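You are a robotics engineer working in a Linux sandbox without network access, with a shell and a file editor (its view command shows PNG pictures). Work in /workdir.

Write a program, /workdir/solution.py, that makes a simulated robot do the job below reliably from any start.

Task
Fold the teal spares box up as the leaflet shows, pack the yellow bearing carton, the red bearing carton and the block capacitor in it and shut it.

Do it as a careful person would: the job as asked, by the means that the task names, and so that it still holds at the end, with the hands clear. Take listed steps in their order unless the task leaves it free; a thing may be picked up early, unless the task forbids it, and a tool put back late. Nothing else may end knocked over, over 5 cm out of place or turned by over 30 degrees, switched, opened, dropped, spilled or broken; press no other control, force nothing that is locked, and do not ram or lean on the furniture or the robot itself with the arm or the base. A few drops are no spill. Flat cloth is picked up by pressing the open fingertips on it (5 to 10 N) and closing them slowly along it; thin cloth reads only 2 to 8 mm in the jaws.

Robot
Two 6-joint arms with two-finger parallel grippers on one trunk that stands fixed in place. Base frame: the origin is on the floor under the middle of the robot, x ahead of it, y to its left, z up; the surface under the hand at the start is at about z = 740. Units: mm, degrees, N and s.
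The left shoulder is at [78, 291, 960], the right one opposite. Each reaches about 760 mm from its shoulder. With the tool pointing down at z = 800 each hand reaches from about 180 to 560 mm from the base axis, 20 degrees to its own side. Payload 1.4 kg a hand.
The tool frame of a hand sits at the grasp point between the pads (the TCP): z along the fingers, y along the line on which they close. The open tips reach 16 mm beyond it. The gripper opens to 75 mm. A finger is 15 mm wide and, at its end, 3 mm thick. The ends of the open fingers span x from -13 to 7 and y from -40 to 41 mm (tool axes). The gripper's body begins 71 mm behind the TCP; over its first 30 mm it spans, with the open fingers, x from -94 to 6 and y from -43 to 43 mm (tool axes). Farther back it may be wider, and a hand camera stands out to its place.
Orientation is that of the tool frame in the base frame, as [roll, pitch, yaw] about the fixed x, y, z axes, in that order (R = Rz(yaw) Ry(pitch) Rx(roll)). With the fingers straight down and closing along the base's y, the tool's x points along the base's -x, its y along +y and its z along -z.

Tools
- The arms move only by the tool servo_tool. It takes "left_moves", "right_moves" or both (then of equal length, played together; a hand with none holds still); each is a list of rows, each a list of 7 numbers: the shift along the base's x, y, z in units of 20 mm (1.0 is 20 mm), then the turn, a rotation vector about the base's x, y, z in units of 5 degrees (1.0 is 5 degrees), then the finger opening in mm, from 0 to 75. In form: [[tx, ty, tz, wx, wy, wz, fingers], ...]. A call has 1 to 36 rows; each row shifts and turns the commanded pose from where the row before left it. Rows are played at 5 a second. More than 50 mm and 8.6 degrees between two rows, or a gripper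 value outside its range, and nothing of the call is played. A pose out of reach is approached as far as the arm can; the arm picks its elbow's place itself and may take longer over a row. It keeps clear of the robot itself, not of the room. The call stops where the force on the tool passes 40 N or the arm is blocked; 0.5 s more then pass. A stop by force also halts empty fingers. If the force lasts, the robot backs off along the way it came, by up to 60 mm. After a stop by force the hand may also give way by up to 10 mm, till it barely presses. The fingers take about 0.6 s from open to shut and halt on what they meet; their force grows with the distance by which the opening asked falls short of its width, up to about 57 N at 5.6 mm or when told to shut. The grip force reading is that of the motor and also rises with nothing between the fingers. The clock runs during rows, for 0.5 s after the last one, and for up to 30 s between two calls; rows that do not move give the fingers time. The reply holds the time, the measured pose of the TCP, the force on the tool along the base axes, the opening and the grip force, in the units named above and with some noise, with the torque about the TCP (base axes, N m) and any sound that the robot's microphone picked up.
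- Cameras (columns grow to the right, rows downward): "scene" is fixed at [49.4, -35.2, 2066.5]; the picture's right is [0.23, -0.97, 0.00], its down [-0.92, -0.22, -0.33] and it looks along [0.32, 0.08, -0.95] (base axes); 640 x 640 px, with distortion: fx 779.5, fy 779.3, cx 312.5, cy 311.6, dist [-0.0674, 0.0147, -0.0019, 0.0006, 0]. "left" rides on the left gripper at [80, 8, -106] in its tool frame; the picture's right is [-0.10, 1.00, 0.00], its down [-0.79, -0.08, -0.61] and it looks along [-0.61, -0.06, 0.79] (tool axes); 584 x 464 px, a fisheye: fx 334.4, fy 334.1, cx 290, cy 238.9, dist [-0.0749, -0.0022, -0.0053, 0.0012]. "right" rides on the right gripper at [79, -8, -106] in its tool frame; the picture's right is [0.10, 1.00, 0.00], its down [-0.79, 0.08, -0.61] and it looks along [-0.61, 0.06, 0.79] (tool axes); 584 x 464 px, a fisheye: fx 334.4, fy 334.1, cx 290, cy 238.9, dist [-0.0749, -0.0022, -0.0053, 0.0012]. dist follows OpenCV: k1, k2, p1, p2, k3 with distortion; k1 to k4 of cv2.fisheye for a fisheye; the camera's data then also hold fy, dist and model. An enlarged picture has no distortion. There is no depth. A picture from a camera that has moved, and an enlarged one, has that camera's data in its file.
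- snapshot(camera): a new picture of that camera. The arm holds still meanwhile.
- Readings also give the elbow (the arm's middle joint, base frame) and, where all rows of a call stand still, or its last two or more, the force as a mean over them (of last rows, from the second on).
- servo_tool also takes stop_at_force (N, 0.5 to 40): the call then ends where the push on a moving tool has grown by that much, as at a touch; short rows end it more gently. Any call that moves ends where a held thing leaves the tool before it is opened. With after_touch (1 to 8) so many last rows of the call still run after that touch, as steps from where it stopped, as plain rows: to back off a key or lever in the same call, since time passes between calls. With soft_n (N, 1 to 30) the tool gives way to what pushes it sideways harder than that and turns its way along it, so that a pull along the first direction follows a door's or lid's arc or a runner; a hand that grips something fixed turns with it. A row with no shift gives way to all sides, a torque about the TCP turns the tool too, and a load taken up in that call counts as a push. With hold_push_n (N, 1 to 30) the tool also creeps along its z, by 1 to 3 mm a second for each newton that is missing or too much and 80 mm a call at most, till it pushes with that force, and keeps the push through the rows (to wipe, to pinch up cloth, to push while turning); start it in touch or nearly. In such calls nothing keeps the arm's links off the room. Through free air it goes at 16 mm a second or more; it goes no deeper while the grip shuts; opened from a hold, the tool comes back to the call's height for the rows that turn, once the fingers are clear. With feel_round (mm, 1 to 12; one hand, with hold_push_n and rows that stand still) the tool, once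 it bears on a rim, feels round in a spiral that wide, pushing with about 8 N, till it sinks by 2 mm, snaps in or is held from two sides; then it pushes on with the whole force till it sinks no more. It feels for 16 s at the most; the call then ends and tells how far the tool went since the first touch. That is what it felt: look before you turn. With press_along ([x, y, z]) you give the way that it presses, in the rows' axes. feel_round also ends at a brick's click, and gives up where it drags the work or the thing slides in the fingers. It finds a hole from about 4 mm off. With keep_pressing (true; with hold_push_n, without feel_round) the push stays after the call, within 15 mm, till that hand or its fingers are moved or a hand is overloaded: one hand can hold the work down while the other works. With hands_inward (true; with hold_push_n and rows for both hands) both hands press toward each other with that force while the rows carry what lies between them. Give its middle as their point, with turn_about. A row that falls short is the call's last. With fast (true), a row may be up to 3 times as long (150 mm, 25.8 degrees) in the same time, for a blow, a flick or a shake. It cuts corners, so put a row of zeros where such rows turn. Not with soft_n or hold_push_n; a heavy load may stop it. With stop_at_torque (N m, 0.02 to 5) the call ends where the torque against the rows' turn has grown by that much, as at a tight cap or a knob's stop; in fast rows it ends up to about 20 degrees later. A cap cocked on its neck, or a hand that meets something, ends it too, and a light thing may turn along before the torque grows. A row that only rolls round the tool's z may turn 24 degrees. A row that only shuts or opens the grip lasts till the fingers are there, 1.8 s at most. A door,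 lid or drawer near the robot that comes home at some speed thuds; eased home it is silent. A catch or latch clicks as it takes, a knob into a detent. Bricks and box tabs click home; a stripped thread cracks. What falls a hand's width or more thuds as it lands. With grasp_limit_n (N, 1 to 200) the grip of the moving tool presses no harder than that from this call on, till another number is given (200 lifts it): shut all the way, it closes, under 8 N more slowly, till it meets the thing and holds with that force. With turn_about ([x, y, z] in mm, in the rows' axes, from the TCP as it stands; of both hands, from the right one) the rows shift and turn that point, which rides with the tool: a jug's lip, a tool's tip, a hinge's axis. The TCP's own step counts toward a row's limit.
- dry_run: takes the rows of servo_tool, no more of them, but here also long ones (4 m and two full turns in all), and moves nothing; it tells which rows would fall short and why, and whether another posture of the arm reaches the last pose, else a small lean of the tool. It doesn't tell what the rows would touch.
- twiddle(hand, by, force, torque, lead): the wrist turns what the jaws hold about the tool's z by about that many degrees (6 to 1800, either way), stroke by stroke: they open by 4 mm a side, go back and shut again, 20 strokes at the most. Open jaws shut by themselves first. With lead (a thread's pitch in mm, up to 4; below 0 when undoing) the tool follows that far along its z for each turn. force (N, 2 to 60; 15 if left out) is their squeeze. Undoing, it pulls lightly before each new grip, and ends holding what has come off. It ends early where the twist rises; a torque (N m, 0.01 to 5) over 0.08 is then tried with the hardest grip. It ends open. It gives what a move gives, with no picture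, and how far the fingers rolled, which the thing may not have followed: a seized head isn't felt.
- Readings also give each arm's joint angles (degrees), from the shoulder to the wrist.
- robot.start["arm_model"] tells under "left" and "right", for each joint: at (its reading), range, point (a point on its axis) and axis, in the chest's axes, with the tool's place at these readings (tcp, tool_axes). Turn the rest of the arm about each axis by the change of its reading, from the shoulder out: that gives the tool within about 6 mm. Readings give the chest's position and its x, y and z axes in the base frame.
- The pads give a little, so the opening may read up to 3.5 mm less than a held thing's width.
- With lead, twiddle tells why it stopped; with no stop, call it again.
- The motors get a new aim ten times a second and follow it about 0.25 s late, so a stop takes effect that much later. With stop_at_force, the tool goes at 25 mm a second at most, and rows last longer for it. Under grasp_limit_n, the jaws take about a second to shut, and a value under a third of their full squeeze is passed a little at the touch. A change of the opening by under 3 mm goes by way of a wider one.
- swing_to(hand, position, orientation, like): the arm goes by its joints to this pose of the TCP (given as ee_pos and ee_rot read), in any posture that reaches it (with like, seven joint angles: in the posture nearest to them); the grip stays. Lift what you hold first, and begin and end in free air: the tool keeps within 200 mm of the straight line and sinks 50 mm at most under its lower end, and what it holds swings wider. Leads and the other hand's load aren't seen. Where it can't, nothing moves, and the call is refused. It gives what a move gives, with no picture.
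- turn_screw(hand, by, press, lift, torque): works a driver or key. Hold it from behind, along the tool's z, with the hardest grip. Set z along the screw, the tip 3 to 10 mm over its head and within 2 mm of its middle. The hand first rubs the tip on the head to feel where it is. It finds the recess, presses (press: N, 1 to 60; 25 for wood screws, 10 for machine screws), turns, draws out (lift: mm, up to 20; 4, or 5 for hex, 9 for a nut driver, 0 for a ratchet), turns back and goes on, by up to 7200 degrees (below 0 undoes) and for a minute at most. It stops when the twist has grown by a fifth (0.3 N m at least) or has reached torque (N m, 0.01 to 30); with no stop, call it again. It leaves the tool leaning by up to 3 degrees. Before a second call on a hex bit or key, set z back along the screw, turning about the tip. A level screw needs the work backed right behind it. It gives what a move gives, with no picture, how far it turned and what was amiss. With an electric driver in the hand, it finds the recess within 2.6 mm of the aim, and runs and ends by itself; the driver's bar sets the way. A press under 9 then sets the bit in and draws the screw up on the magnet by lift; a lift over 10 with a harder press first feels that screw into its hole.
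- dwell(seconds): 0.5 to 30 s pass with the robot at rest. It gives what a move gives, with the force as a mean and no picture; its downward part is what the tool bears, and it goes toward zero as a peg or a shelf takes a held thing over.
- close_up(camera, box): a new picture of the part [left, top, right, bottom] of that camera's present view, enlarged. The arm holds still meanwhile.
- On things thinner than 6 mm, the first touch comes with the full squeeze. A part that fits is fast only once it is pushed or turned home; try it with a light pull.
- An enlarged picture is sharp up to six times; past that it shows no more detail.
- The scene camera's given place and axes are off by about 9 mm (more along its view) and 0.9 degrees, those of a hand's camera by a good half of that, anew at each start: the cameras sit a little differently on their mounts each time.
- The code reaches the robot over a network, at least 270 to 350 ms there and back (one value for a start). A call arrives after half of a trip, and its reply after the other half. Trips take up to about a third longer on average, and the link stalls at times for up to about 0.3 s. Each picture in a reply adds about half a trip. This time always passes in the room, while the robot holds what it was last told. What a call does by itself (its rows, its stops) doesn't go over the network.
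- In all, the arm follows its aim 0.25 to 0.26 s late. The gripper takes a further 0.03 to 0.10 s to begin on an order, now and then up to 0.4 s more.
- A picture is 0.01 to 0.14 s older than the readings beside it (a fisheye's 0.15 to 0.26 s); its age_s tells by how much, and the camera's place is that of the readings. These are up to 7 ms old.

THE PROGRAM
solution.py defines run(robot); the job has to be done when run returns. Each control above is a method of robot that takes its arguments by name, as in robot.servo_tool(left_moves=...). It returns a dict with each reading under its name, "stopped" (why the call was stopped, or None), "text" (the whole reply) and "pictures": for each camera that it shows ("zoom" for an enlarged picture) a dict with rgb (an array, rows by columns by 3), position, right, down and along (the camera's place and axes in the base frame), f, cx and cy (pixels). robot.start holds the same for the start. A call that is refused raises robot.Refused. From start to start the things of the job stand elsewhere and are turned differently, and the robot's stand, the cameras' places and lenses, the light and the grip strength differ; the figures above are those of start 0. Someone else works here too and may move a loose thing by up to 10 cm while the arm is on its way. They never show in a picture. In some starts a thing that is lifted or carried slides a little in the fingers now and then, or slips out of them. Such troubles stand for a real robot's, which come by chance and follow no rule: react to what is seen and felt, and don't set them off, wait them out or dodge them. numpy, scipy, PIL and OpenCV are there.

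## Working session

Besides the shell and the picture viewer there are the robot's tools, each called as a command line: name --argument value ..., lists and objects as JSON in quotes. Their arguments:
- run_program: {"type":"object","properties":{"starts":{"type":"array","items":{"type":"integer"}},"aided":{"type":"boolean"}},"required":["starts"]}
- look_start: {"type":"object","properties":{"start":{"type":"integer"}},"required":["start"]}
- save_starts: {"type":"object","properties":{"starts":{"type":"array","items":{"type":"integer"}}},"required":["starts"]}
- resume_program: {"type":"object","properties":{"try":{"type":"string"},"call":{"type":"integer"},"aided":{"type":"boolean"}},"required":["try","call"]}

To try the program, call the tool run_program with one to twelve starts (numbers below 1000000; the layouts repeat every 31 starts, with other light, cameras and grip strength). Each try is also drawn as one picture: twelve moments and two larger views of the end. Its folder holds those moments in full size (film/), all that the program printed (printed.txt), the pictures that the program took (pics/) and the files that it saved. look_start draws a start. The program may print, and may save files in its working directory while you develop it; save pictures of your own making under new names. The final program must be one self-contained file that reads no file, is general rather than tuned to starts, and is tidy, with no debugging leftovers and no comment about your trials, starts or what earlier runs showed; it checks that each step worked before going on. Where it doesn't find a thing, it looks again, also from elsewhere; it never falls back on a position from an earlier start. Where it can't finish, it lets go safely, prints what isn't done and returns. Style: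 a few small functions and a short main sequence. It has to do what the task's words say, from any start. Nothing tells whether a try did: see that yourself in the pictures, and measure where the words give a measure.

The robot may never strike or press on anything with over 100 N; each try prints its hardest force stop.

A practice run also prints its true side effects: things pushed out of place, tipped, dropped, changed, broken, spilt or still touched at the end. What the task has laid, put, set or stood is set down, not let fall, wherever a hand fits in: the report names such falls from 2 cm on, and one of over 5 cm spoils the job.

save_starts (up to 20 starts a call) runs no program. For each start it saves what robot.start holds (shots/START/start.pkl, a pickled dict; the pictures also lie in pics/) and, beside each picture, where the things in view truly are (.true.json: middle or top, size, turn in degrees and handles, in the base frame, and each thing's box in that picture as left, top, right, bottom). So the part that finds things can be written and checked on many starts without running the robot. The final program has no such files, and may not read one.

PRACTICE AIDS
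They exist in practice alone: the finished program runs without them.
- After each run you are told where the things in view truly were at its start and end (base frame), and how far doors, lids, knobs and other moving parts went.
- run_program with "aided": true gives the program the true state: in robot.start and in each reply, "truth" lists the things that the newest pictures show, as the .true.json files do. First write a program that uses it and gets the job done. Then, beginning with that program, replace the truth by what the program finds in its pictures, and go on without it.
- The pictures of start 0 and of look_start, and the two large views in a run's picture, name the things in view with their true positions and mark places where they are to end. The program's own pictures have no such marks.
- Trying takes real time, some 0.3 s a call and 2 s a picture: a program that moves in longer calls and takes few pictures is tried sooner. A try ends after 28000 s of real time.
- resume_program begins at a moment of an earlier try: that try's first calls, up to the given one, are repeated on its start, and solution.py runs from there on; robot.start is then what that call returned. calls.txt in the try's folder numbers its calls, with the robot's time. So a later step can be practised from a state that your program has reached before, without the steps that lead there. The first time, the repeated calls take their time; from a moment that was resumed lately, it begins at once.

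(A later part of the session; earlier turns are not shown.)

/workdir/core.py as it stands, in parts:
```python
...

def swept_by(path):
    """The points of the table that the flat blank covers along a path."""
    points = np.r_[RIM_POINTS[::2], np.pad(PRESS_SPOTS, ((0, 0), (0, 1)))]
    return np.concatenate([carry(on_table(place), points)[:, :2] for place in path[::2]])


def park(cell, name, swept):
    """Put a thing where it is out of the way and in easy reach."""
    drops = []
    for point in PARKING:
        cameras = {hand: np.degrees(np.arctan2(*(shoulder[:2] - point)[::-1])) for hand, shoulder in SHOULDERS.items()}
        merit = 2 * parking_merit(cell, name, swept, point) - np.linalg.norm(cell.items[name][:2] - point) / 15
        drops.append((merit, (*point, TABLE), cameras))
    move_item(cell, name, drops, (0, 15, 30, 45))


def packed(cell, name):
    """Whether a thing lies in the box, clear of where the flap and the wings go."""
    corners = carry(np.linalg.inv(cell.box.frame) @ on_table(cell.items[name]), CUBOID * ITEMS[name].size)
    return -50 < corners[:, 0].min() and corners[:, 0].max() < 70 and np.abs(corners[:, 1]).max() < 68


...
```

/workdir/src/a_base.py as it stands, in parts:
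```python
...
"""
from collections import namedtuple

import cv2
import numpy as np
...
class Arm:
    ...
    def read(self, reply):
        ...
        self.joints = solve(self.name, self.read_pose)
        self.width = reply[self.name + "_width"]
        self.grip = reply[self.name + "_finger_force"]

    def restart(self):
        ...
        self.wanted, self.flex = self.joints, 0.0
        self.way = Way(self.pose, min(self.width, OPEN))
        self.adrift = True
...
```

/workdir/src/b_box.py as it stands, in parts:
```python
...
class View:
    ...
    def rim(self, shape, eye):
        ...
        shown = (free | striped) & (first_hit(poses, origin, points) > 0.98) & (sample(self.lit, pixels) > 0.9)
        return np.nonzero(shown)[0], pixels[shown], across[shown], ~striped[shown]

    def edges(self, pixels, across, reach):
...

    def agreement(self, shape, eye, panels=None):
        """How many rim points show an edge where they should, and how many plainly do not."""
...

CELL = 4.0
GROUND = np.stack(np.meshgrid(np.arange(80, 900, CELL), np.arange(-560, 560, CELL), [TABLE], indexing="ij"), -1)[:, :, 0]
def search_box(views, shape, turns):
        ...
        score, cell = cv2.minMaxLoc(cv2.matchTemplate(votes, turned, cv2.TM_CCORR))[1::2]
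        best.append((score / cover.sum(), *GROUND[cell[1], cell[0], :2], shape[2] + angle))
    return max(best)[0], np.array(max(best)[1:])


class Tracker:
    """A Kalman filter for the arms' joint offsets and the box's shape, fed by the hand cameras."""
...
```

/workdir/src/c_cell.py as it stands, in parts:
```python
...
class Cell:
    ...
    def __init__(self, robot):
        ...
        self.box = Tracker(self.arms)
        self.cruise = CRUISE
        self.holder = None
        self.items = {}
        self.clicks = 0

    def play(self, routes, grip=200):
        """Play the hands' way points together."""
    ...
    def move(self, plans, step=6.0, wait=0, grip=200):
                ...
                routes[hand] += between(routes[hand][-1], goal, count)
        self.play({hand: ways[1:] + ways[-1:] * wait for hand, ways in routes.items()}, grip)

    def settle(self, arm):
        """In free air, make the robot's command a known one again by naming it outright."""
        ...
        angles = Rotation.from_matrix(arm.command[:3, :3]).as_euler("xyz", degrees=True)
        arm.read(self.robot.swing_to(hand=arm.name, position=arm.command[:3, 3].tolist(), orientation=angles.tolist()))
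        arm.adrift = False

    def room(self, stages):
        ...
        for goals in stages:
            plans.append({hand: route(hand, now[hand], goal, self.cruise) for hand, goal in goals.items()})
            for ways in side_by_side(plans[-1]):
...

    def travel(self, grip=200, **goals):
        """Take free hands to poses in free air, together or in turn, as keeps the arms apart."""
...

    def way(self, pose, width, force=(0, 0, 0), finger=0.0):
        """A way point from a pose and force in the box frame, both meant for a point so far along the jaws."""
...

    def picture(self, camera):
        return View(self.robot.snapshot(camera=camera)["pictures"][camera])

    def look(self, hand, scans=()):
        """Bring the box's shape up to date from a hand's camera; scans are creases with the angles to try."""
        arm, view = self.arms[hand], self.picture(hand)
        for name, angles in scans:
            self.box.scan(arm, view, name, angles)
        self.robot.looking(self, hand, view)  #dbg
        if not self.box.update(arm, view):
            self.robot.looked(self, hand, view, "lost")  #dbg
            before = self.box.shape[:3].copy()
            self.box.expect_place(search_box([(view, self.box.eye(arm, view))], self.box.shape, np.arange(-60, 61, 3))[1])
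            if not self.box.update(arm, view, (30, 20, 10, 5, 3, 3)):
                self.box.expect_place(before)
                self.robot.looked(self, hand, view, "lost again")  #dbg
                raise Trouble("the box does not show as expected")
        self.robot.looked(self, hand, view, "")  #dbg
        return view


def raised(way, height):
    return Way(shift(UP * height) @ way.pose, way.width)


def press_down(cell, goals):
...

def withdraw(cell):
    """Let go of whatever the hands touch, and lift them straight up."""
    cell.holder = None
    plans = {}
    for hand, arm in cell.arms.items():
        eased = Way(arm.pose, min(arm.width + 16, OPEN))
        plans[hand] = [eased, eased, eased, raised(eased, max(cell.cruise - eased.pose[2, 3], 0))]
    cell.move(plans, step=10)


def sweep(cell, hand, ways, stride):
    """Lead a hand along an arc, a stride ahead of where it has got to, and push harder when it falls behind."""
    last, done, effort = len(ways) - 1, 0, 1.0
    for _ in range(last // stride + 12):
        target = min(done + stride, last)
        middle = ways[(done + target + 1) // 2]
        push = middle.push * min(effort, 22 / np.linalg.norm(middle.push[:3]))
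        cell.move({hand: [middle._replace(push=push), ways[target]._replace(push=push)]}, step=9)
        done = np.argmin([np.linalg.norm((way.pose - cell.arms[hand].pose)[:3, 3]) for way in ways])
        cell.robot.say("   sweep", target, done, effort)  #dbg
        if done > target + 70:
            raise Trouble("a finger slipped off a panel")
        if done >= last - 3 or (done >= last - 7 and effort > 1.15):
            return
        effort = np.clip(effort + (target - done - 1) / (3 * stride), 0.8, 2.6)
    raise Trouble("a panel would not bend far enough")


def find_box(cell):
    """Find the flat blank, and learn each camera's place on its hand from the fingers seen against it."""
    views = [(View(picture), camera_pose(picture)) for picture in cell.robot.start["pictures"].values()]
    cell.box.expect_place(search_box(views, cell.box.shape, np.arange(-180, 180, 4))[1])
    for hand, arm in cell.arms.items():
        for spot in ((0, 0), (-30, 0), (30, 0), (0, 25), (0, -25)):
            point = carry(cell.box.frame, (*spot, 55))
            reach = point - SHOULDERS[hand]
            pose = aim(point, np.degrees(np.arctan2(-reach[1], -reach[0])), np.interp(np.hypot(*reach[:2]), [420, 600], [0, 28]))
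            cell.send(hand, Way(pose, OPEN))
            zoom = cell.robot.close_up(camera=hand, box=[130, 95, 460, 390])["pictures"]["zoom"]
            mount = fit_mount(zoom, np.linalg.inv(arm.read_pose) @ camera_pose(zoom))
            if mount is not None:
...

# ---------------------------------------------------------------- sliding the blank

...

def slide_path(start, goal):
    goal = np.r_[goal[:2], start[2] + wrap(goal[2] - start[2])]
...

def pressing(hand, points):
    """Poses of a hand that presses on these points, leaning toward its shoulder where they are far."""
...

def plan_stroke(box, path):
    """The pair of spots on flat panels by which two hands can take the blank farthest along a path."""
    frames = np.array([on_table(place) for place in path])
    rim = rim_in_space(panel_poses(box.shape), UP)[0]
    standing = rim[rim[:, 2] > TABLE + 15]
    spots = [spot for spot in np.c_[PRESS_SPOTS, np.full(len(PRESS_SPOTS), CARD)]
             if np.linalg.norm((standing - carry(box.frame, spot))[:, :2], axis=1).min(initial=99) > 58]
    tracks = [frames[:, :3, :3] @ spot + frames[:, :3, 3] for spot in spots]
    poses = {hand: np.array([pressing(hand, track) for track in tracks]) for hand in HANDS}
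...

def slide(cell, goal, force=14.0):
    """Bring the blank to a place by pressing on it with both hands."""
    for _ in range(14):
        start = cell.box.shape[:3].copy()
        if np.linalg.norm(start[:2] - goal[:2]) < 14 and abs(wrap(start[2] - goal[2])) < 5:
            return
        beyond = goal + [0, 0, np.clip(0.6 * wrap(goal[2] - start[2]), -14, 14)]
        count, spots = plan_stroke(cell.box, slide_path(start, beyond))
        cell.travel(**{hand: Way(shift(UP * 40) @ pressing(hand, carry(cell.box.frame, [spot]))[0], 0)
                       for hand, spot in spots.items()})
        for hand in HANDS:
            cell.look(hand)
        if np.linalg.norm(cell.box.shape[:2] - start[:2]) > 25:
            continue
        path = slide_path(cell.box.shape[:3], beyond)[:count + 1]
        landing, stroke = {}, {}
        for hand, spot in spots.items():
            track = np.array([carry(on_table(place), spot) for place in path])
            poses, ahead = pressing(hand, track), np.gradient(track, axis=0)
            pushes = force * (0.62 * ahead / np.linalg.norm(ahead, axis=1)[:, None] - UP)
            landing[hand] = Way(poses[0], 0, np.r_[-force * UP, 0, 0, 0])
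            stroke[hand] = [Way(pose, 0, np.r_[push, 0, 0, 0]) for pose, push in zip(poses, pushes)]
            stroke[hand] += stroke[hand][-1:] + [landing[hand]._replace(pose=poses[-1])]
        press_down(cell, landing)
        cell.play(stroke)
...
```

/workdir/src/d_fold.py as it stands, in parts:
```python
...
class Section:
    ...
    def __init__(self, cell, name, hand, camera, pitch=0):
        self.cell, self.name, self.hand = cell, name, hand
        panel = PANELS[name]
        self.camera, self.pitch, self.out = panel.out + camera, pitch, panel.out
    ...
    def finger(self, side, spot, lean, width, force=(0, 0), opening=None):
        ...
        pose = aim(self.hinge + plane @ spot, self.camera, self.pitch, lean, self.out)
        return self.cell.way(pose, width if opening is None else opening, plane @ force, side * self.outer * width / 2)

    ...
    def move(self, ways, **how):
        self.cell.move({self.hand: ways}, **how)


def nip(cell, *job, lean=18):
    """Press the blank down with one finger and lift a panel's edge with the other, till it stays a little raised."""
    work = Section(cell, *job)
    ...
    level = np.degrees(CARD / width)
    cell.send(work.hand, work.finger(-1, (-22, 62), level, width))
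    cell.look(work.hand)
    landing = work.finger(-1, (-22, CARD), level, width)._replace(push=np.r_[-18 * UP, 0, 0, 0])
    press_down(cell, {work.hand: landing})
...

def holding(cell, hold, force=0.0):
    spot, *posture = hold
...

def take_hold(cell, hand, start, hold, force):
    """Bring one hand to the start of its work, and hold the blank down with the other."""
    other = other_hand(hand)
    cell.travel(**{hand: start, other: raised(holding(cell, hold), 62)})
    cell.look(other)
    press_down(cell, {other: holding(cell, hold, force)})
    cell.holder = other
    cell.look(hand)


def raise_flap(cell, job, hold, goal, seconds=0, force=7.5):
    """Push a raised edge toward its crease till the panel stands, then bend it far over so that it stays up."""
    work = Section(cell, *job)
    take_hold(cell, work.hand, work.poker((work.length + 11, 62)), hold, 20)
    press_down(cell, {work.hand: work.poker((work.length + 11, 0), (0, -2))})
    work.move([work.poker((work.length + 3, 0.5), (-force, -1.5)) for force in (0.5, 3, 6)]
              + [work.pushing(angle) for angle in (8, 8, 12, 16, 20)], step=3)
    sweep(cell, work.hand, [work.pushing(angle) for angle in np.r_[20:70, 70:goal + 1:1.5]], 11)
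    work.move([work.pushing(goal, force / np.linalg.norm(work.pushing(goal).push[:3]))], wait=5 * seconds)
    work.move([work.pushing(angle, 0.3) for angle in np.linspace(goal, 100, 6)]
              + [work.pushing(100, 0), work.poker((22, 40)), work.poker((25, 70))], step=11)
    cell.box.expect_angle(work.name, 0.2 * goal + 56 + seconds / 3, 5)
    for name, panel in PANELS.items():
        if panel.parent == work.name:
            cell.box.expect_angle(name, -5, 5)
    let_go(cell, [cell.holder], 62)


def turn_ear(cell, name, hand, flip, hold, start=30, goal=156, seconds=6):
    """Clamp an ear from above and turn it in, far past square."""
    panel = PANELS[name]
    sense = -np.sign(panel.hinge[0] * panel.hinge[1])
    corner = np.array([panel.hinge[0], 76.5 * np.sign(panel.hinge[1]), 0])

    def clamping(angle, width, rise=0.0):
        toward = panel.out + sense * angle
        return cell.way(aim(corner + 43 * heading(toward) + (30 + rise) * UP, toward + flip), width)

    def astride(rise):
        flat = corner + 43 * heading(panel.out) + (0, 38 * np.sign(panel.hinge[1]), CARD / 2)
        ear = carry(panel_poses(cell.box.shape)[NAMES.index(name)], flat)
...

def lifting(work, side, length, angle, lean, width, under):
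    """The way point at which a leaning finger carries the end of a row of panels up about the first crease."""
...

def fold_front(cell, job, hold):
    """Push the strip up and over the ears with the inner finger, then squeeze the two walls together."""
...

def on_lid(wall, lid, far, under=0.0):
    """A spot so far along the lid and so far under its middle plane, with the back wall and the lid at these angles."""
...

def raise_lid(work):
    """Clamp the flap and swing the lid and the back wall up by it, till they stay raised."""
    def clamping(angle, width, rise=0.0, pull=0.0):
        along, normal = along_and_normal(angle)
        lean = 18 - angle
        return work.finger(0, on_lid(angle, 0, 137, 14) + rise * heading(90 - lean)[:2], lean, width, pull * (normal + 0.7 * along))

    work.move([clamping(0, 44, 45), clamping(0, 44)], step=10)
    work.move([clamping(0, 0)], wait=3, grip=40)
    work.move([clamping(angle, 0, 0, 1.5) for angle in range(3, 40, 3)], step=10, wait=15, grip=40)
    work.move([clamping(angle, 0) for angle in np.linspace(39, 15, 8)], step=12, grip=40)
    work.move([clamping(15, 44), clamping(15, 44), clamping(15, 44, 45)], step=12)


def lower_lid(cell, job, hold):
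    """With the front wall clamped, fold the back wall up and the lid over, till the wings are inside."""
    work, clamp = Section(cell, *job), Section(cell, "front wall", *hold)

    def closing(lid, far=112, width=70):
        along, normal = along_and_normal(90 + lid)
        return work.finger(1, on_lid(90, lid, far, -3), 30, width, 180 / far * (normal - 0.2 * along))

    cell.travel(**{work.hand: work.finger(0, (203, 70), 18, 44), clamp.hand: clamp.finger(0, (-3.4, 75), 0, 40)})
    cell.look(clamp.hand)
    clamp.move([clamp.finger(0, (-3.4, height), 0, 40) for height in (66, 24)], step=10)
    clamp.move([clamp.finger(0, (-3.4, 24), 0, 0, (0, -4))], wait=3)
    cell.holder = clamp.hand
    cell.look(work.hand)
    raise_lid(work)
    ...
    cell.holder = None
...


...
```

View /workdir/tmp/a.png

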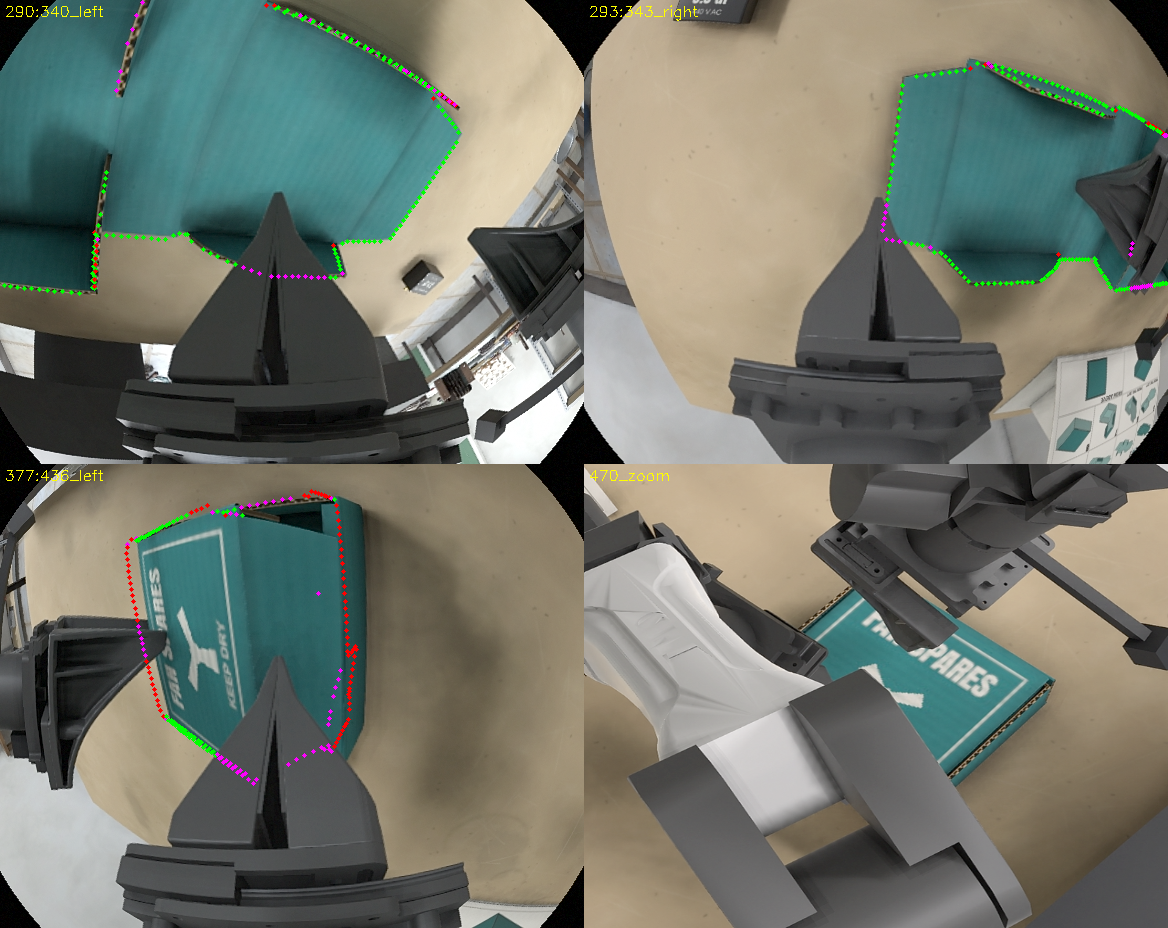

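```bash
cd /workdir && cp -r src tmp/src_ctx9a && python3 - <<'E'
import re
def sub(t,a,b):
    assert t.count(a)==1,(a,t.count(a)); return t.replace(a,b)
# ---- base
t=open('src/a_base.py').read()
t=sub(t,"from collections import namedtuple\n","from collections import namedtuple\nfrom contextlib import contextmanager, suppress\n")
t=sub(t,"        self.width = reply[self.name + \"_width\"]\n        self.grip = reply[self.name + \"_finger_force\"]\n","        self.width = np.clip(reply[self.name + \"_width\"], 0, OPEN)\n")
t=sub(t,"Way(self.pose, min(self.width, OPEN))","Way(self.pose, self.width)")
open('src/a_base.py','w').write(t)
# ---- box
t=open('src/b_box.py').read()
t=sub(t,"""        return np.nonzero(shown)[0], pixels[shown], across[shown], ~striped[shown]
""","""        plain = ~striped & np.isfinite(first_hit(poses, origin, points - 3.5 * beyond))
        return np.nonzero(shown)[0], pixels[shown], across[shown], plain[shown]
""")
a=t.index("    def agreement"); b=t.index("CELL = 4.0")
t=t[:a]+'''    def agreement(self, shape, eye):
        """How many rim points show an edge where they should, and how many plainly do not."""
        _, pixels, across, plain = self.rim(shape, eye)
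        found = self.edges(pixels, across, 2.5)[1]
        wrong = (sample(self.teal, pixels - 4 * across) < -0.1) | (sample(self.teal, pixels + 3 * across) > 0.25)
        return found.sum(), (wrong & plain & ~found).sum()


'''+t[b:]
t=sub(t,"    return max(best)[0], np.array(max(best)[1:])\n","    return np.array(max(best)[1:])\n")
t=sub(t,"best.append((score / cover.sum(), *GROUND","best.append((score, *GROUND")
a=t.index("class Tracker")
t=t[:a]+'''def standing(shape):
    """The points of the rim that stand above the table."""
    rim = rim_in_space(panel_poses(shape), UP)[0]
    return rim[rim[:, 2] > TABLE + 14]


def gap(points, point):
    """How far, on the table's plane, a point is from the nearest of some points."""
    return np.linalg.norm(points[:, :2] - point[:2], axis=1).min(initial=999)


def reset(state, cover, index, value, spread):
    state[index] = value
    cover[index, :] = cover[:, index] = 0
    cover[index, index] = np.square(spread)


Fit = namedtuple("Fit", "score right wrong state cover")


class Tracker:
    """A Kalman filter for the arms' joint offsets and the box's shape, fed by the hand cameras."""

    def __init__(self, arms):
        self.state = np.zeros(15 + len(NAMES) - 1)
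        self.cover = np.diag(np.r_[[2.5] * 12, 30, 30, 5, [0.2] * (len(NAMES) - 1)] ** 2)
        self.shape = self.state[12:]
        for number, arm in enumerate(arms.values()):
            arm.offsets = self.state[6 * number:6 * number + 6]

    @property
    def place(self):
        return self.shape[:3].copy()

    @property
    def frame(self):
        return on_table(self.shape)

    def angle(self, name):
        return self.shape[2 + NAMES.index(name)]

    def expect_place(self, place):
        reset(self.state, self.cover, [12, 13, 14], place, [30, 30, 10])

    def expect_angle(self, name, angle, spread=8.0):
        reset(self.state, self.cover, 14 + NAMES.index(name), angle, spread)

    def eye(self, arm, view, state=None):
        """Where the camera truly was when it took a picture."""
        first = 6 * HANDS.index(arm.name)
        offsets = (self.state if state is None else state)[first:first + 6]
        joints = solve(arm.name, camera_pose(view.picture) @ np.linalg.inv(arm.lens))
        return chain(arm.name, joints + offsets)[6] @ arm.mount @ arm.lens

    def fit(self, arm, view, guess, search, moved):
        """Explain a picture's edges from a guess of some angles, perhaps searching for the box and taking it as moved."""
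        expected, cover = self.state.copy(), self.cover.copy()
        for name, angle in guess.items():
            reset(expected, cover, 14 + NAMES.index(name), angle, 8)
        state = expected.copy()
        if search:
            state[12:15] = search_box([(view, self.eye(arm, view))], state[12:], np.arange(-60, 61, 3))
        if moved:
            reset(expected, cover, [12, 13, 14], state[12:15], [30, 30, 10])
        first = 6 * HANDS.index(arm.name)
        drift = np.r_[np.zeros(12), 1.0, 1.0, 0.4, np.where(np.abs(state[15:]) > 3, 1.0, 0.1)]
        drift[first:first + 6] = 0.15
        prior = np.linalg.inv(cover + np.diag(drift ** 2))

        def pixels_at(state, numbers):
            eye = self.eye(arm, view, state)
            return project(view.picture, eye, rim_in_space(panel_poses(state[12:]), eye[:3, 3])[0][numbers])

        for reach in (30,) * search + (20, 10, 5, 3, 3):
            numbers, pixels, across, _ = view.rim(state[12:], self.eye(arm, view, state))
            miss, found = view.edges(pixels, across, reach)
            slopes = np.zeros((len(numbers), len(state)))
            for index in np.nonzero(drift > 0.1)[0]:
                nudged = state + 0.01 * (np.arange(len(state)) == index)
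                slopes[:, index] = np.clip(((pixels_at(nudged, numbers) - pixels) * across).sum(1) / 0.01, -30, 30)
            noise, step = max(reach / 4, 1.0), np.zeros(len(state))
            for _ in range(6):
                weights = found * np.where(RIM_CUT[numbers], 1, 0.1) / (noise ** 2 + (miss - slopes @ step) ** 2)
                information = prior + slopes.T @ (weights[:, None] * slopes)
                step = np.linalg.solve(information, prior @ (expected - state) + slopes.T @ (weights * miss))
            state += step
        right, wrong = view.agreement(state[12:], self.eye(arm, view, state))
        surprise = (state - expected) @ prior @ (state - expected) / 2 + 8 * moved + 3 * bool(guess)
        return Fit(right - wrong - surprise, right, wrong, state, np.linalg.inv(information))

    def update(self, arm, view, guesses=()):
        """Take in a picture, going on from whichever explanation of it fits best."""
        fits = []
        for search, moved in ((False, False), (True, False), (True, True)):
            fits += [self.fit(arm, view, guess, search, moved) for guess in ({}, *guesses)]
            best = max(fits, key=lambda fit: fit.score)
            if best.right > 60 and best.score > 0.85 * best.right and best.score + best.wrong > best.right - 14:
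                break
        self.last = (best.right, best.wrong, [round(fit.score) for fit in fits])  #dbg
        if best.right < 30 or best.wrong > 0.4 * best.right:
            raise Trouble("the box does not show as expected")
        self.state[:], self.cover = best.state, best.cover
'''
open('src/b_box.py','w').write(t)

# ---- cell
t=open('src/c_cell.py').read()
t=sub(t,"        self.holder = None\n        self.items = {}\n","        self.holder = None\n        self.carrier = None\n        self.items = {}\n        self.packed = []\n")
t=sub(t,"        self.cruise = CRUISE\n","")
t=sub(t,"route(hand, now[hand], goal, self.cruise)","route(hand, now[hand], goal, CRUISE)")
t=sub(t,"        arm.read(self.robot.swing_to(hand=arm.name, position=arm.command[:3, 3].tolist(), orientation=angles.tolist()))\n        arm.adrift = False\n",
"        with suppress(self.robot.Refused):\n            arm.read(self.robot.swing_to(hand=arm.name, position=arm.command[:3, 3].tolist(), orientation=angles.tolist()))\n            arm.adrift = False\n")
t=sub(t,"def travel(self, grip=200, **goals)","def travel(self, **goals)")
t=sub(t,"for hand, ways in routes.items()}, grip)\n\n    def send","for hand, ways in routes.items()})\n\n    def send")
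a=t.index("    def way(self, pose"); b=t.index("def raised")
t=t[:a]+'''    def picture(self, camera):
        return View(self.robot.snapshot(camera=camera)["pictures"][camera])

    def look(self, hand, guesses=()):
        """Bring the box's shape up to date from a hand's camera, and return its frame as that hand finds it."""
        view = self.picture(hand)
        self.robot.looking(self, hand, view, guesses)  #dbg
        self.box.update(self.arms[hand], view, guesses)
        self.robot.looked(self, hand)  #dbg
        return self.box.frame


def way_in(frame, pose, width, force=(0, 0, 0), finger=0.0):
    """A way point from a pose and force in a frame, both meant for a point so far along the jaws."""
    pose, force = frame @ pose, frame[:3, :3] @ force
    return Way(pose @ shift([0, -finger, 0]), width, np.r_[force, np.cross(pose[:3, 1] * finger, force)])


def overlooking(hand, point):
    """The way point of an open hand at a point, with its camera toward its shoulder."""
    x, y, _ = SHOULDERS[hand] - point
    return Way(aim(point, np.degrees(np.arctan2(y, x)), np.interp(np.hypot(x, y), [420, 600], [0, 28])), OPEN)


'''+t[b:]
a=t.index("def withdraw"); b=t.index("def sweep")
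t=t[:a]+'''def withdraw(cell):
    """Set down what a hand still carries, let go of whatever the hands touch, and lift them straight up."""
    carrier, cell.carrier, cell.holder = cell.arms.get(cell.carrier), None, None
    if carrier and carrier.width > 20:
        with suppress(Trouble):
            cell.move({carrier.name: [raised(Way(carrier.pose, 0), TABLE + 2 - carrier.pose[2, 3])]}, wait=2, grip=30)
    plans = {}
    for hand, arm in cell.arms.items():
        eased = Way(arm.pose, min(arm.width + 12, OPEN))
        plans[hand] = [eased._replace(width=arm.way.width), eased, eased, raised(eased, max(CRUISE - eased.pose[2, 3], 0))]
    cell.move(plans, step=10)


@contextmanager
def recovering(cell):
    """Go on after something that fails, with both hands withdrawn."""
    try:
        yield
    except Trouble as trouble:
        cell.robot.say("TROUBLE", trouble, getattr(cell.box, "last", ""))  #dbg
        cell.robot.film()  #dbg
        cell.trouble = trouble
        with suppress(Trouble):
            withdraw(cell)


def persist(cell, action, check, tries=4):
    """Repeat an action till a check shows that it has worked."""
    for _ in range(tries):
        cell.trouble = Trouble("it did not come out as it should")
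        with recovering(cell):
            action()
        with recovering(cell):
            if check():
                return
        cell.robot.say("AGAIN") if tries < 10 else 0  #dbg
    raise cell.trouble


def survey(cell, hand, guesses=()):
    """Look at the box from where a hand is, or else from high above it with either hand."""
    with suppress(Trouble):
        return cell.look(hand, guesses)
    cell.robot.say("SURVEY", cell.box.last)  #dbg
    with suppress(Trouble):
        cell.send(hand, overlooking(hand, carry(cell.box.frame, (0, 0, 190))))
        return cell.look(hand, guesses)
    cell.send(other_hand(hand), overlooking(other_hand(hand), carry(cell.box.frame, (0, 0, 190))))
    return cell.look(other_hand(hand), guesses)


'''+t[b:]
t=sub(t,"        self.clicks = 0\n","        self.clicks = 0\n        self.trouble = None\n")
a=t.index("def find_box"); b=t.index("# ---------------------------------------------------------------- sliding")
t=t[:a]+'''def learn_mount(cell, hand):
    """Learn a camera's place on its hand from the fingers seen against the blank."""
    arm = cell.arms[hand]
    for spot in ((0, 0), (0, 0), (-30, 0), (30, 0), (0, 25), (0, -25), (190, 0)):
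        cell.send(hand, overlooking(hand, carry(cell.box.frame, (*spot, 55))))
        zoom = cell.robot.close_up(camera=hand, box=[130, 95, 460, 390])["pictures"]["zoom"]
        mount = fit_mount(zoom, np.linalg.inv(arm.read_pose) @ camera_pose(zoom))
        if mount is not None:
            cell.robot.say("mount", hand, mount[:3, 3], spot)  #dbg
            arm.mount = mount
            return
        view = cell.picture(hand)
        cell.box.expect_place(search_box([(view, cell.box.eye(arm, view))], cell.box.shape, np.arange(-180, 180, 4)))
    raise Trouble("the fingers were not seen against the blank")


def find_box(cell):
    """Find the flat blank in the first pictures, then with each hand from near by."""
    views = [(View(picture), camera_pose(picture)) for picture in cell.robot.start["pictures"].values()]
    cell.box.expect_place(search_box(views, cell.box.shape, np.arange(-180, 180, 4)))
    for hand in HANDS:
        persist(cell, lambda: learn_mount(cell, hand), lambda: cell.arms[hand].mount[:3, 3].any() and survey(cell, hand).any())


'''+t[b:]
a=t.index("def slide_path"); b=t.index("def pressing")
t=t[:a]+'''def swept_by(path):
    """The points of the table that the flat blank covers along a path."""
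    points = np.r_[RIM_POINTS[::2], np.pad(PRESS_SPOTS, ((0, 0), (0, 1)))]
    return np.concatenate([carry(on_table(place), points) for place in path])


def slide_path(start, goal):
    """Places from a start to a goal, in a bow that keeps the lid's end from swinging out toward the leaflet."""
    goal = np.r_[goal[:2], start[2] + wrap(goal[2] - start[2])]
    straight = np.linspace(start, goal, int(np.linalg.norm((goal - start) * [1, 1, 2.6]) / 10) + 2)
    bow = np.outer(np.sin(np.linspace(0, np.pi, len(straight))), [-0.55, -0.83, 0])
    known = swept_by([start, goal])[:, :2] + 6
    for depth in range(0, 200, 10):
        path = straight + depth * bow
        points = swept_by(path[::2])
        if (points[leaflet_gap(points) < 0, None, :2] < known).all(-1).any(-1).all() or path[:, 0].min() < 290:
            break
    return path


'''+t[b:]
t=sub(t,"""    rim = rim_in_space(panel_poses(box.shape), UP)[0]
    standing = rim[rim[:, 2] > TABLE + 15]
    spots = [spot for spot in np.c_[PRESS_SPOTS, np.full(len(PRESS_SPOTS), CARD)]
             if np.linalg.norm((standing - carry(box.frame, spot))[:, :2], axis=1).min(initial=99) > 58]
""","""    spots = np.c_[PRESS_SPOTS, np.full(len(PRESS_SPOTS), CARD)]
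""")
t=sub(t,"def plan_stroke(box, path)","def plan_stroke(path)")
t=sub(t,"The pair of spots on flat panels by which two hands can take the blank farthest along a path.","How far along a path two hands can take the blank at best, and by which spots.")
a=t.index("def slide(cell")
t=t[:a]+'''def slide(cell, goal, force=14.0):
    """Take the flat blank one stroke toward a place by pressing on it with both hands."""
    start = cell.box.place
    beyond = goal + [0, 0, np.clip(0.6 * wrap(goal[2] - start[2]), -14, 14)]
    path = slide_path(start, beyond)
    count, spots = plan_stroke(path)
    cell.robot.say("slide", start, path[count - 1], count, len(path), *spots.values())  #dbg
    cell.travel(**{hand: Way(shift(UP * 40) @ pressing(hand, carry(cell.box.frame, [spot]))[0], 0) for hand, spot in spots.items()})
    landing, stroke = {}, {}
    for hand, spot in spots.items():
        cell.look(hand)
        if np.linalg.norm(cell.box.place - start) > 30:
            raise Trouble("the blank is not where it was")
        track = np.array([carry(on_table(place), spot) for place in np.linspace(cell.box.place - start, [0, 0, 0], count) + path[:count]])
        poses, ahead = pressing(hand, track), np.gradient(track, axis=0)
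        pushes = force * (0.62 * ahead / np.linalg.norm(ahead, axis=1)[:, None] - UP)
        landing[hand] = Way(poses[0], 0, np.r_[-force * UP, 0, 0, 0])
        stroke[hand] = [Way(pose, 0, np.r_[push, 0, 0, 0]) for pose, push in zip(poses, pushes)]
        stroke[hand] += stroke[hand][-1:] + [landing[hand]._replace(pose=poses[-1])]
    press_down(cell, landing)
    cell.box.expect_place(path[count - 1])
    cell.play(stroke)
    let_go(cell, HANDS, 40)
'''
open('src/c_cell.py','w').write(t)
E
```

```text
(no output)
```

```bash
cd /workdir && python3 - <<'E'
def sub(t,a,b,n=1):
    assert t.count(a)==n,(a,t.count(a)); return t.replace(a,b)
t=open('src/c_cell.py').read()
t=sub(t,"""        persist(cell, lambda: learn_mount(cell, hand), lambda: cell.arms[hand].mount[:3, 3].any() and survey(cell, hand).any())
""","""        learn_mount(cell, hand)
        survey(cell, hand)
""")
t=sub(t,"""        cell.send(hand, overlooking(hand, carry(cell.box.frame, (*spot, 55))))
""","""        with recovering(cell):
            cell.send(hand, overlooking(hand, carry(cell.box.frame, (*spot, 55))))
""")
t=sub(t,'''        """Bring the box's shape up to date from a hand's camera, and return its frame as that hand finds it."""''','''        """Bring the box's shape up to date from a hand's camera."""''')
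t=sub(t,'''        self.robot.looked(self, hand)  #dbg
        return self.box.frame
''','''        self.robot.looked(self, hand)  #dbg

    def sight(self, hand):
        """The box's frame as a hand finds it now; it has to be about where it was expected."""
        expected = self.box.place
        self.look(hand)
        if np.linalg.norm((self.box.place - expected) * [1, 1, 2.6]) > 40:
            raise Trouble("the box is not where it was")
        return self.box.frame
''')
t=sub(t,"""        cell.look(hand)
        if np.linalg.norm(cell.box.place - start) > 30:
            raise Trouble("the blank is not where it was")
""","""        cell.sight(hand)
""")
open('src/c_cell.py','w').write(t)

t=open('src/d_fold.py').read()
t=sub(t,"        self.cell, self.name, self.hand = cell, name, hand\n","        self.cell, self.name, self.hand, self.frame = cell, name, hand, cell.box.frame\n")
t=sub(t,"return self.cell.way(pose, width if","return way_in(self.frame, pose, width if")
t=sub(t,"""        self.cell.move({self.hand: ways}, **how)
""","""        self.cell.move({self.hand: ways}, **how)

    def look(self):
        self.frame = self.cell.sight(self.hand)
""")
t=sub(t,"""    cell.send(work.hand, work.finger(-1, (-22, 62), level, width))
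    cell.look(work.hand)
""","""    cell.send(work.hand, work.finger(-1, (-22, 62), level, width))
    work.look()
""")
a=t.index("def holding("); b=t.index("def lifting")
t=t[:a]+'''def take_hold(cell, hand, start, hold, force):
    """Bring one hand to the start of its work, and hold the blank down with the other."""
    other, (spot, *posture) = other_hand(hand), hold
    pose = aim((*spot, CARD), *posture)
    cell.travel(**{hand: start, other: raised(way_in(cell.box.frame, pose, 0), 62)})
    press_down(cell, {other: way_in(cell.sight(other), pose, 0, (0, 0, -force))})
    cell.holder = other


def push_over(cell, job, hold, goal, seconds, force):
    """Push a raised edge toward its crease till the panel stands, then bend it on to a goal and keep it there a while."""
    work = Section(cell, *job)
    take_hold(cell, work.hand, work.poker((work.length + 11, 62)), hold, 20)
    work.look()
    start, free = cell.box.angle(work.name), min(goal - 35, 100)
    ways = [work.pushing(angle) for angle in np.r_[20:70, 70:goal + 1:1.5] if angle > min(start, 90) - 10]
    if start < 30:
        press_down(cell, {work.hand: work.poker((work.length + 11, 0), (0, -2))})
        work.move([work.poker((work.length + 3, 0.5), (-push, -1.5)) for push in (0.5, 3, 6)]
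                  + [work.pushing(angle) for angle in (8, 8, 12, 16, 20)], step=3)
    else:
        work.move([work.poker((work.length + 11, 30)), raised(ways[0], 0)], step=10)
    sweep(cell, work.hand, ways, 11)
    work.move([work.pushing(goal, force / np.linalg.norm(work.pushing(goal).push[:3]))], wait=5 * seconds)
    work.move([work.pushing(angle, 0.3) for angle in np.linspace(goal, free, 6)] + [work.pushing(free, 0)]
              + [work.poker((22 + 100 - free, height)) for height in (40, 70)], step=11)
    cell.box.expect_angle(work.name, min(0.61 * goal - 5 + seconds / 5, 96), 5)
    for name, panel in PANELS.items():
        if panel.parent == work.name:
            cell.box.expect_angle(name, -5, 5)
    let_go(cell, [cell.holder], 62)


def turn_ear(cell, name, hand, flip, hold):
    """Clamp an ear from above and turn it in, far past square."""
    panel = PANELS[name]
    sense, side = -np.sign(panel.hinge[0] * panel.hinge[1]), np.sign(panel.hinge[1])
    corner = np.array([panel.hinge[0], 76.5 * side, 0])
    start = np.clip(cell.box.angle(name), 30, 90)

    def clamping(angle, width, rise=0.0):
        toward = panel.out + sense * angle
        return way_in(cell.box.frame, aim(corner + 43 * heading(toward) + (30 + rise) * UP, toward + flip), width)

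    def astride(rise):
        ear = carry(panel_poses(cell.box.shape)[NAMES.index(name)], corner + 43 * heading(panel.out) + (0, 38 * side, CARD / 2))
        way = clamping(start, 54, rise)
        across = way.pose[:3, 1]
        return way._replace(pose=shift(across * (across @ (ear - way.pose[:3, 3]))) @ way.pose)

    take_hold(cell, hand, astride(45), hold, 10)
    cell.sight(hand)
    cell.move({hand: [astride(25), astride(0)]}, step=9, wait=1)
    cell.move({hand: [clamping(start, 0)]}, wait=3, grip=30)
    cell.move({hand: [clamping(angle, 0, 1.5) for angle in np.linspace(start, 156, 24)]}, wait=30, grip=30)
    cell.move({hand: [clamping(angle, 0) for angle in np.linspace(156, 88, 10)]}, grip=30)
    cell.move({hand: [clamping(88, 30), clamping(88, 30), clamping(88, 30, 45)]}, step=14)
    cell.box.expect_angle(name, 87)
    let_go(cell, [cell.holder], 62)


def drag(cell, goal):
    """Clamp a standing side from above and take the box by it to a place."""
    def carrying(work):
        held = np.linalg.inv(work.frame) @ work.finger(0, (0, 26), 0, 0).pose
        return [on_table(place) @ held for place in slide_path(cell.box.place, goal)]

    work = max((Section(cell, f"{side} side", hand, camera, pitch) for side in HANDS if cell.box.angle(f"{side} side") > 60
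                for hand in HANDS for camera in (90, -90) for pitch in (-20, 0, 20)),
               key=lambda work: min(comfort(work.hand, carrying(work)).min(), 45) - abs(work.pitch) / 4)
    cell.robot.say("drag", work.name, work.hand, work.camera - work.out, work.pitch, comfort(work.hand, carrying(work)).min())  #dbg
    cell.send(work.hand, work.finger(0, (0, 75), 0, 50))
    work.look()
    work.move([work.finger(0, (0, 60), 0, 50), work.finger(0, (0, 26), 0, 50)], step=12)
    work.move([work.finger(0, (0, 26), 0, 0)], wait=4, grip=45)
    work.move([Way(pose, 0) for pose in carrying(work)], step=14, wait=1, grip=45)
    cell.box.expect_place(goal)
    work.frame = cell.box.frame
    work.move([work.finger(0, (0, height), 0, 40) for height in (26, 26, 26, 75)], step=14)


'''+t[b:]
a=t.index("def fold_front"); b=t.index("def on_lid")
t=t[:a]+'''def roll_strip(work):
    """Push the raised strip up and over the ears with the inner finger."""
    box = work.cell.box
    edge = carry(np.linalg.inv(box.frame) @ panel_poses(box.shape)[NAMES.index("inner wall")], (-173, 0, 0)) - work.hinge
    length = np.clip(np.linalg.norm(edge) + 2, 75, 100)
    ways = [lifting(work, -1, length, angle, np.interp(angle, [40, 80], [24, 20]), np.interp(angle, [45, 85], [0, 45]),
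                    np.interp(angle, [4, 60, 90], [6, 14, 25])) for angle in range(4, 91) if angle > min(box.angle("front wall"), 80) - 10]
    if box.angle("front wall") < 14:
        get_under(work, -1, length + 1.5, 24, 0)
    else:
        work.move([work.finger(-1, (111, 62), 24, 0), raised(ways[0], 0)], step=10)
    sweep(work.cell, work.hand, ways, 12)
    sweep(work.cell, work.hand, [rolling(work, angle) for angle in range(0, 151)], 18)


def fold_front(cell, job, hold):
    """Roll the front wall over, squeeze its two walls together till the tabs click home, and press its top down."""
    work = Section(cell, *job)
    rolled = cell.box.angle("front wall") > 75 and cell.box.angle("wall top") + cell.box.angle("inner wall") > 140
    take_hold(cell, work.hand, work.finger(0, (-10, 75), -14, 50) if rolled else work.finger(-1, (111, 62), 24, 0), hold, 22)
    work.look()
    if rolled:
        work.move([work.finger(0, (-10, height), -14, 50) for height in (66, 24)], step=10)
    else:
        roll_strip(work)
    work.move([work.finger(-1, (-19, 20), -14, 30, (3, -5))], wait=1)
    work.move([work.finger(0, (-1, 22), -14, 0, (0, -4))], wait=6, grip=35)
    work.move([work.finger(0, (1, 22), -22, 0, (0, -7))], wait=3, grip=20)
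    work.move([work.finger(0, (-1, height), -14, 40) for height in (22, 22, 22, 70)], step=14)
    if cell.clicks:
        work.move([work.finger(0, (-4.5, 70), 0, 0)], wait=2)
        press_down(cell, {work.hand: work.finger(0, (-4.5, 51), 0, 0, (0, -14))})
        work.move([work.finger(0, (-4.5, height), 0, 0) for height in (51, 75)], step=14)
    let_go(cell, [cell.holder], 62)
    for name in ("front wall", "wall top", "inner wall", "left side", "right side", "left front ear", "right front ear"):
        cell.box.expect_angle(name, 90, 1)


'''+t[b:]
a=t.index("def raise_lid"); b=t.index("def steer")
t=t[:a]+'''def raise_lid(work):
    """Clamp the flap and swing the lid and the back wall up by it, till they stay raised."""
    flap = np.clip(work.cell.box.angle("flap"), 45, 62)

    def clamping(angle, width, rise=0.0, pull=0.0):
        along, normal = along_and_normal(angle)
        lean = 82 - flap - angle
        spot = on_lid(angle, 0, 133) + 17 * heading(angle + flap)[:2] + rise * heading(90 - lean)[:2]
        return work.finger(0, spot, lean, width, pull * (normal + 0.7 * along))

    work.move([clamping(0, 40, 45), clamping(0, 40)], step=10)
    work.move([clamping(0, 0)], wait=3, grip=40)
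    work.move([clamping(angle, 0, 0, 1.5) for angle in range(3, 40, 3)], step=10, wait=15, grip=40)
    work.move([clamping(angle, 0) for angle in np.linspace(39, 15, 8)], step=12, grip=40)
    work.move([clamping(15, 44), clamping(15, 44), clamping(15, 44, 45)], step=12)
    work.move([work.finger(1, spot, 30, 70) for spot in ((240, 95), (192, 15))], step=14)


def lower_lid(work, clamp):
    """With the front wall clamped, fold the back wall up and the lid over, till the wings are inside."""
    cell = work.cell

    def closing(lid, far=112, width=70):
        along, normal = along_and_normal(90 + lid)
        return work.finger(1, on_lid(90, lid, far, -3), 30, width, 180 / far * (normal - 0.2 * along))

    cell.travel(**{work.hand: work.finger(0, (210, 70), 24, 40), clamp.hand: clamp.finger(0, (-3.4, 75), 0, 40)})
    clamp.look()
    clamp.move([clamp.finger(0, (-3.4, height), 0, 40) for height in (66, 24)], step=10)
    clamp.move([clamp.finger(0, (-3.4, 24), 0, 0, (0, -4))], wait=3)
    cell.holder = clamp.hand
    work.look()
    raise_lid(work)
    sweep(cell, work.hand, [lifting(work, 1, 181, angle, 30, 70, 20) for angle in range(9, 91)], 10)
    work.move([closing(lid) for lid in range(0, 26, 5)], step=8)
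    cell.holder = None
    clamp.move([clamp.finger(0, (-3.4, 24), 0, 26)] * 3 + [clamp.finger(0, (4, 56), 10, 26), clamp.finger(0, (110, 62), 10, 0)], step=14)
    work.move([closing(lid) for lid in range(30, 71, 5)], step=7, wait=10)
    cell.box.expect_angle("back wall", 88, 2)
    cell.box.expect_angle("lid", 71, 4)
    work.look()
    work.move([closing(70, 112 - 3.8 * step, 70 - 5 * step) for step in range(15)], wait=1)
    cell.box.expect_angle("lid", 73, 4)


'''+t[b:]
t=sub(t,'''def tuck_flap(cell, job, tuck):''','''def tuck_flap(back, front):''')
t=sub(t,'''    back, front = Section(cell, "back wall", *job), Section(cell, "back wall", *tuck)

''','''    cell, rest = back.cell, back.cell.box.angle("flap")

''')
t=sub(t,"np.interp(flap, [58, 98], [0, 6.5])","np.interp(flap, [rest - 5, 98], [0, 6.5])")
t=sub(t,"""    cell.robot.say("opened")  #dbg
""","")
t=sub(t,"""    cell.robot.film()  #dbg
    front.move([tucking(72, 50, off=16)[front.hand]], step=14, wait=1)
    cell.look(front.hand)
    bias = {hand: np.zeros(3) for hand in HANDS}
    for flap in (50, 65, 80):
""","""    front.frame = back.frame
    front.move([tucking(72, rest - 10, off=16)[front.hand]], step=14, wait=1)
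    front.look()
    bias = {hand: np.zeros(3) for hand in HANDS}
    for flap in np.linspace(rest - 12, 82, 4):
""")
t=sub(t,"for flap in (92, 98, 104, 110):","for flap in (96, 102, 108, 114):")
a=t.index("    cell.robot.film()  #dbg\n    cell.move({hand: [way] for hand, way in tucking(81, 90, 0)")
t=t[:a]+'''    cell.move({hand: [way] for hand, way in tucking(81, 90, 0).items()}, step=3)
    front.move([front.finger(0, spot, -25, 0) for spot in ((-145, 70), (-140, 95), (-115, 85))], step=10)
    for lid, force in ((86, 0), (90, 2), (92.5, 2.5)):
        cell.move({front.hand: [front.finger(0, on_lid(86, lid, 118, -2.5), -25, 0, (0, -force))],
                   back.hand: [holding_lid(lid, 106 - lid, force=2)]}, step=4, wait=1)
    cell.box.expect_angle("lid", 92, 4)
    cell.box.expect_angle("flap", 87, 1)
    let_go(cell, [back.hand], 60)
    let_go(cell, [front.hand], 60)
'''
open('src/d_fold.py','w').write(t)

t=open('src/e_items.py').read()
t=sub(t,"ELBOW_ROOM = 62\n","ELBOW_ROOM = 62\nLOW, HIGH = 32, 68  # how high things are carried over the table, and over the box's walls\n")
t=sub(t,"""    rim = rim_in_space(panel_poses(cell.box.shape), UP)[0]
    obstacles = [(point[:2], 16) for point in rim if point[2] > TABLE + 10]
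    obstacles += [(place[:2], 38) for other, place in cell.items.items() if other != name]
    options = []
""","""    walls, options = standing(cell.box.shape), []
""")
t=sub(t,"""        fingers = carry(grip, [(-4, 38, 0), (-4, -38, 0)])[:, :2]
        room = min((np.linalg.norm(fingers - point, axis=1).min() - size for point, size in obstacles), default=0)
""","""        room = min(min(gap(walls, finger) - 16, gap(others(cell, name), finger) - 38) for finger in carry(grip, [(-4, 38, 0), (-4, -38, 0)]))
""")
t=sub(t,"def best_grip(","""def others(cell, name):
    return np.reshape([place for other, place in cell.items.items() if other != name], (-1, 3))


def best_grip(""")
t=sub(t,"""            cell.move({hand: [way._replace(width=0)]}, wait=5, grip=30)
            if not""","""            cell.carrier = hand
            cell.move({hand: [way._replace(width=0)]}, wait=5, grip=30)
            if not""")
a=t.index("def set_down"); b=t.index("def move_item")
t=t[:a]+'''def set_down(cell, name, hand, drop):
    """Carry the held thing low to a pose of the hand, lower it till it rests and let go."""
    arm, walls, frame = cell.arms[hand], standing(cell.box.shape), cell.box.frame
    width = arm.width
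    ways = route(hand, arm.way, Way(shift(UP * (TABLE + LOW - drop[2, 3])) @ drop, 0), TABLE + LOW)
    cell.move({hand: [raised(way, np.interp(gap(walls, way.pose[:3, 3]), [75, 120], [HIGH - LOW, 0])) for way in ways]}, step=30, wait=1, grip=30)
    if drop[2, 3] - TABLE > 0 and panel_at(carry(np.linalg.inv(frame), drop[:3, 3])) == NAMES.index("floor"):
        with suppress(Trouble):
            drop = cell.sight(hand) @ np.linalg.inv(frame) @ drop
    way = Way(drop, 0)
    cell.move({hand: [raised(way, 18)]}, step=12, grip=30)
    cell.move({hand: [way, way._replace(push=np.r_[-3 * UP, 0, 0, 0])]}, step=4, wait=2, grip=30)
    if arm.width < width - 8:
        raise Trouble(f"the {name} slipped out of the fingers")
    cell.carrier = None
    cell.items[name] = np.r_[drop[:2, 3], np.degrees(np.arctan2(drop[1, 1], drop[0, 1]))]
    way = way._replace(width=width + 13)
    cell.move({hand: [way, way, way, raised(way, 25), raised(way, 62)]}, step=12)
    locate(cell, name, hand, drop)


'''+t[b:]
t=sub(t,"if drop[2, 3] - TABLE > 0 and panel_at","if panel_at")
a=t.index("def parking_merit")
t=t[:a]+'''def parking_merit(cell, name, swept, point):
    """How free a point is of the blank's way and of the other things, and how well a hand reaches it."""
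    room = min(gap(swept, point), gap(others(cell, name), point) - 25)
    return min(room - ELBOW_ROOM, (540 - gap(np.array(list(SHOULDERS.values())), point)) / 2, 20)


def park(cell, name, swept):
    """Put a thing where it is out of the way and in easy reach."""
    drops = []
    for point in PARKING:
        cameras = {hand: np.degrees(np.arctan2(*(shoulder[:2] - point)[::-1])) for hand, shoulder in SHOULDERS.items()}
        merit = 2 * parking_merit(cell, name, swept, point) - np.linalg.norm(cell.items[name][:2] - point) / 15
        drops.append((merit, (*point, TABLE), cameras))
    move_item(cell, name, drops, (0, 15, 30, 45))


def clear_way(cell, places):
    """Park the things that lie where the blank goes on its way to some places, or too far off to be packed from there."""
    def in_the_way(name):
        point = cell.items[name][:2]
        return gap(swept, point) < ELBOW_ROOM or gap(np.array(list(SHOULDERS.values())), point) > 540

    swept = swept_by(np.concatenate([slide_path(*leg)[::2] for leg in zip([cell.box.place, *places], places)] + [places]))
    for name in ITEMS:
        if name not in cell.items:
            search_item(cell, name)
        if in_the_way(name):
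            persist(cell, lambda: park(cell, name, swept), lambda: found(cell, name) and not in_the_way(name))


def found(cell, name):
    """Make sure that a thing's place is known."""
    if name not in cell.items:
        search_item(cell, name)
    return True


def packed(cell, name):
    """Whether a thing lies in the box, clear of where the flap and the wings go."""
    corners = carry(np.linalg.inv(cell.box.frame) @ on_table(cell.items[name]), CUBOID * ITEMS[name].size)
    return -52 < corners[:, 0].min() and corners[:, 0].max() < 74 and np.abs(corners[:, 1]).max() < 70


def pack(cell, name):
    cameras = {"left": cell.box.shape[2] + 180, "right": cell.box.shape[2]}
    move_item(cell, name, [(0, carry(cell.box.frame, (*ITEMS[name].slot, CARD)), cameras)], (10, 22))
'''
open('src/e_items.py','w').write(t)
E
```

```text
(no output)
```

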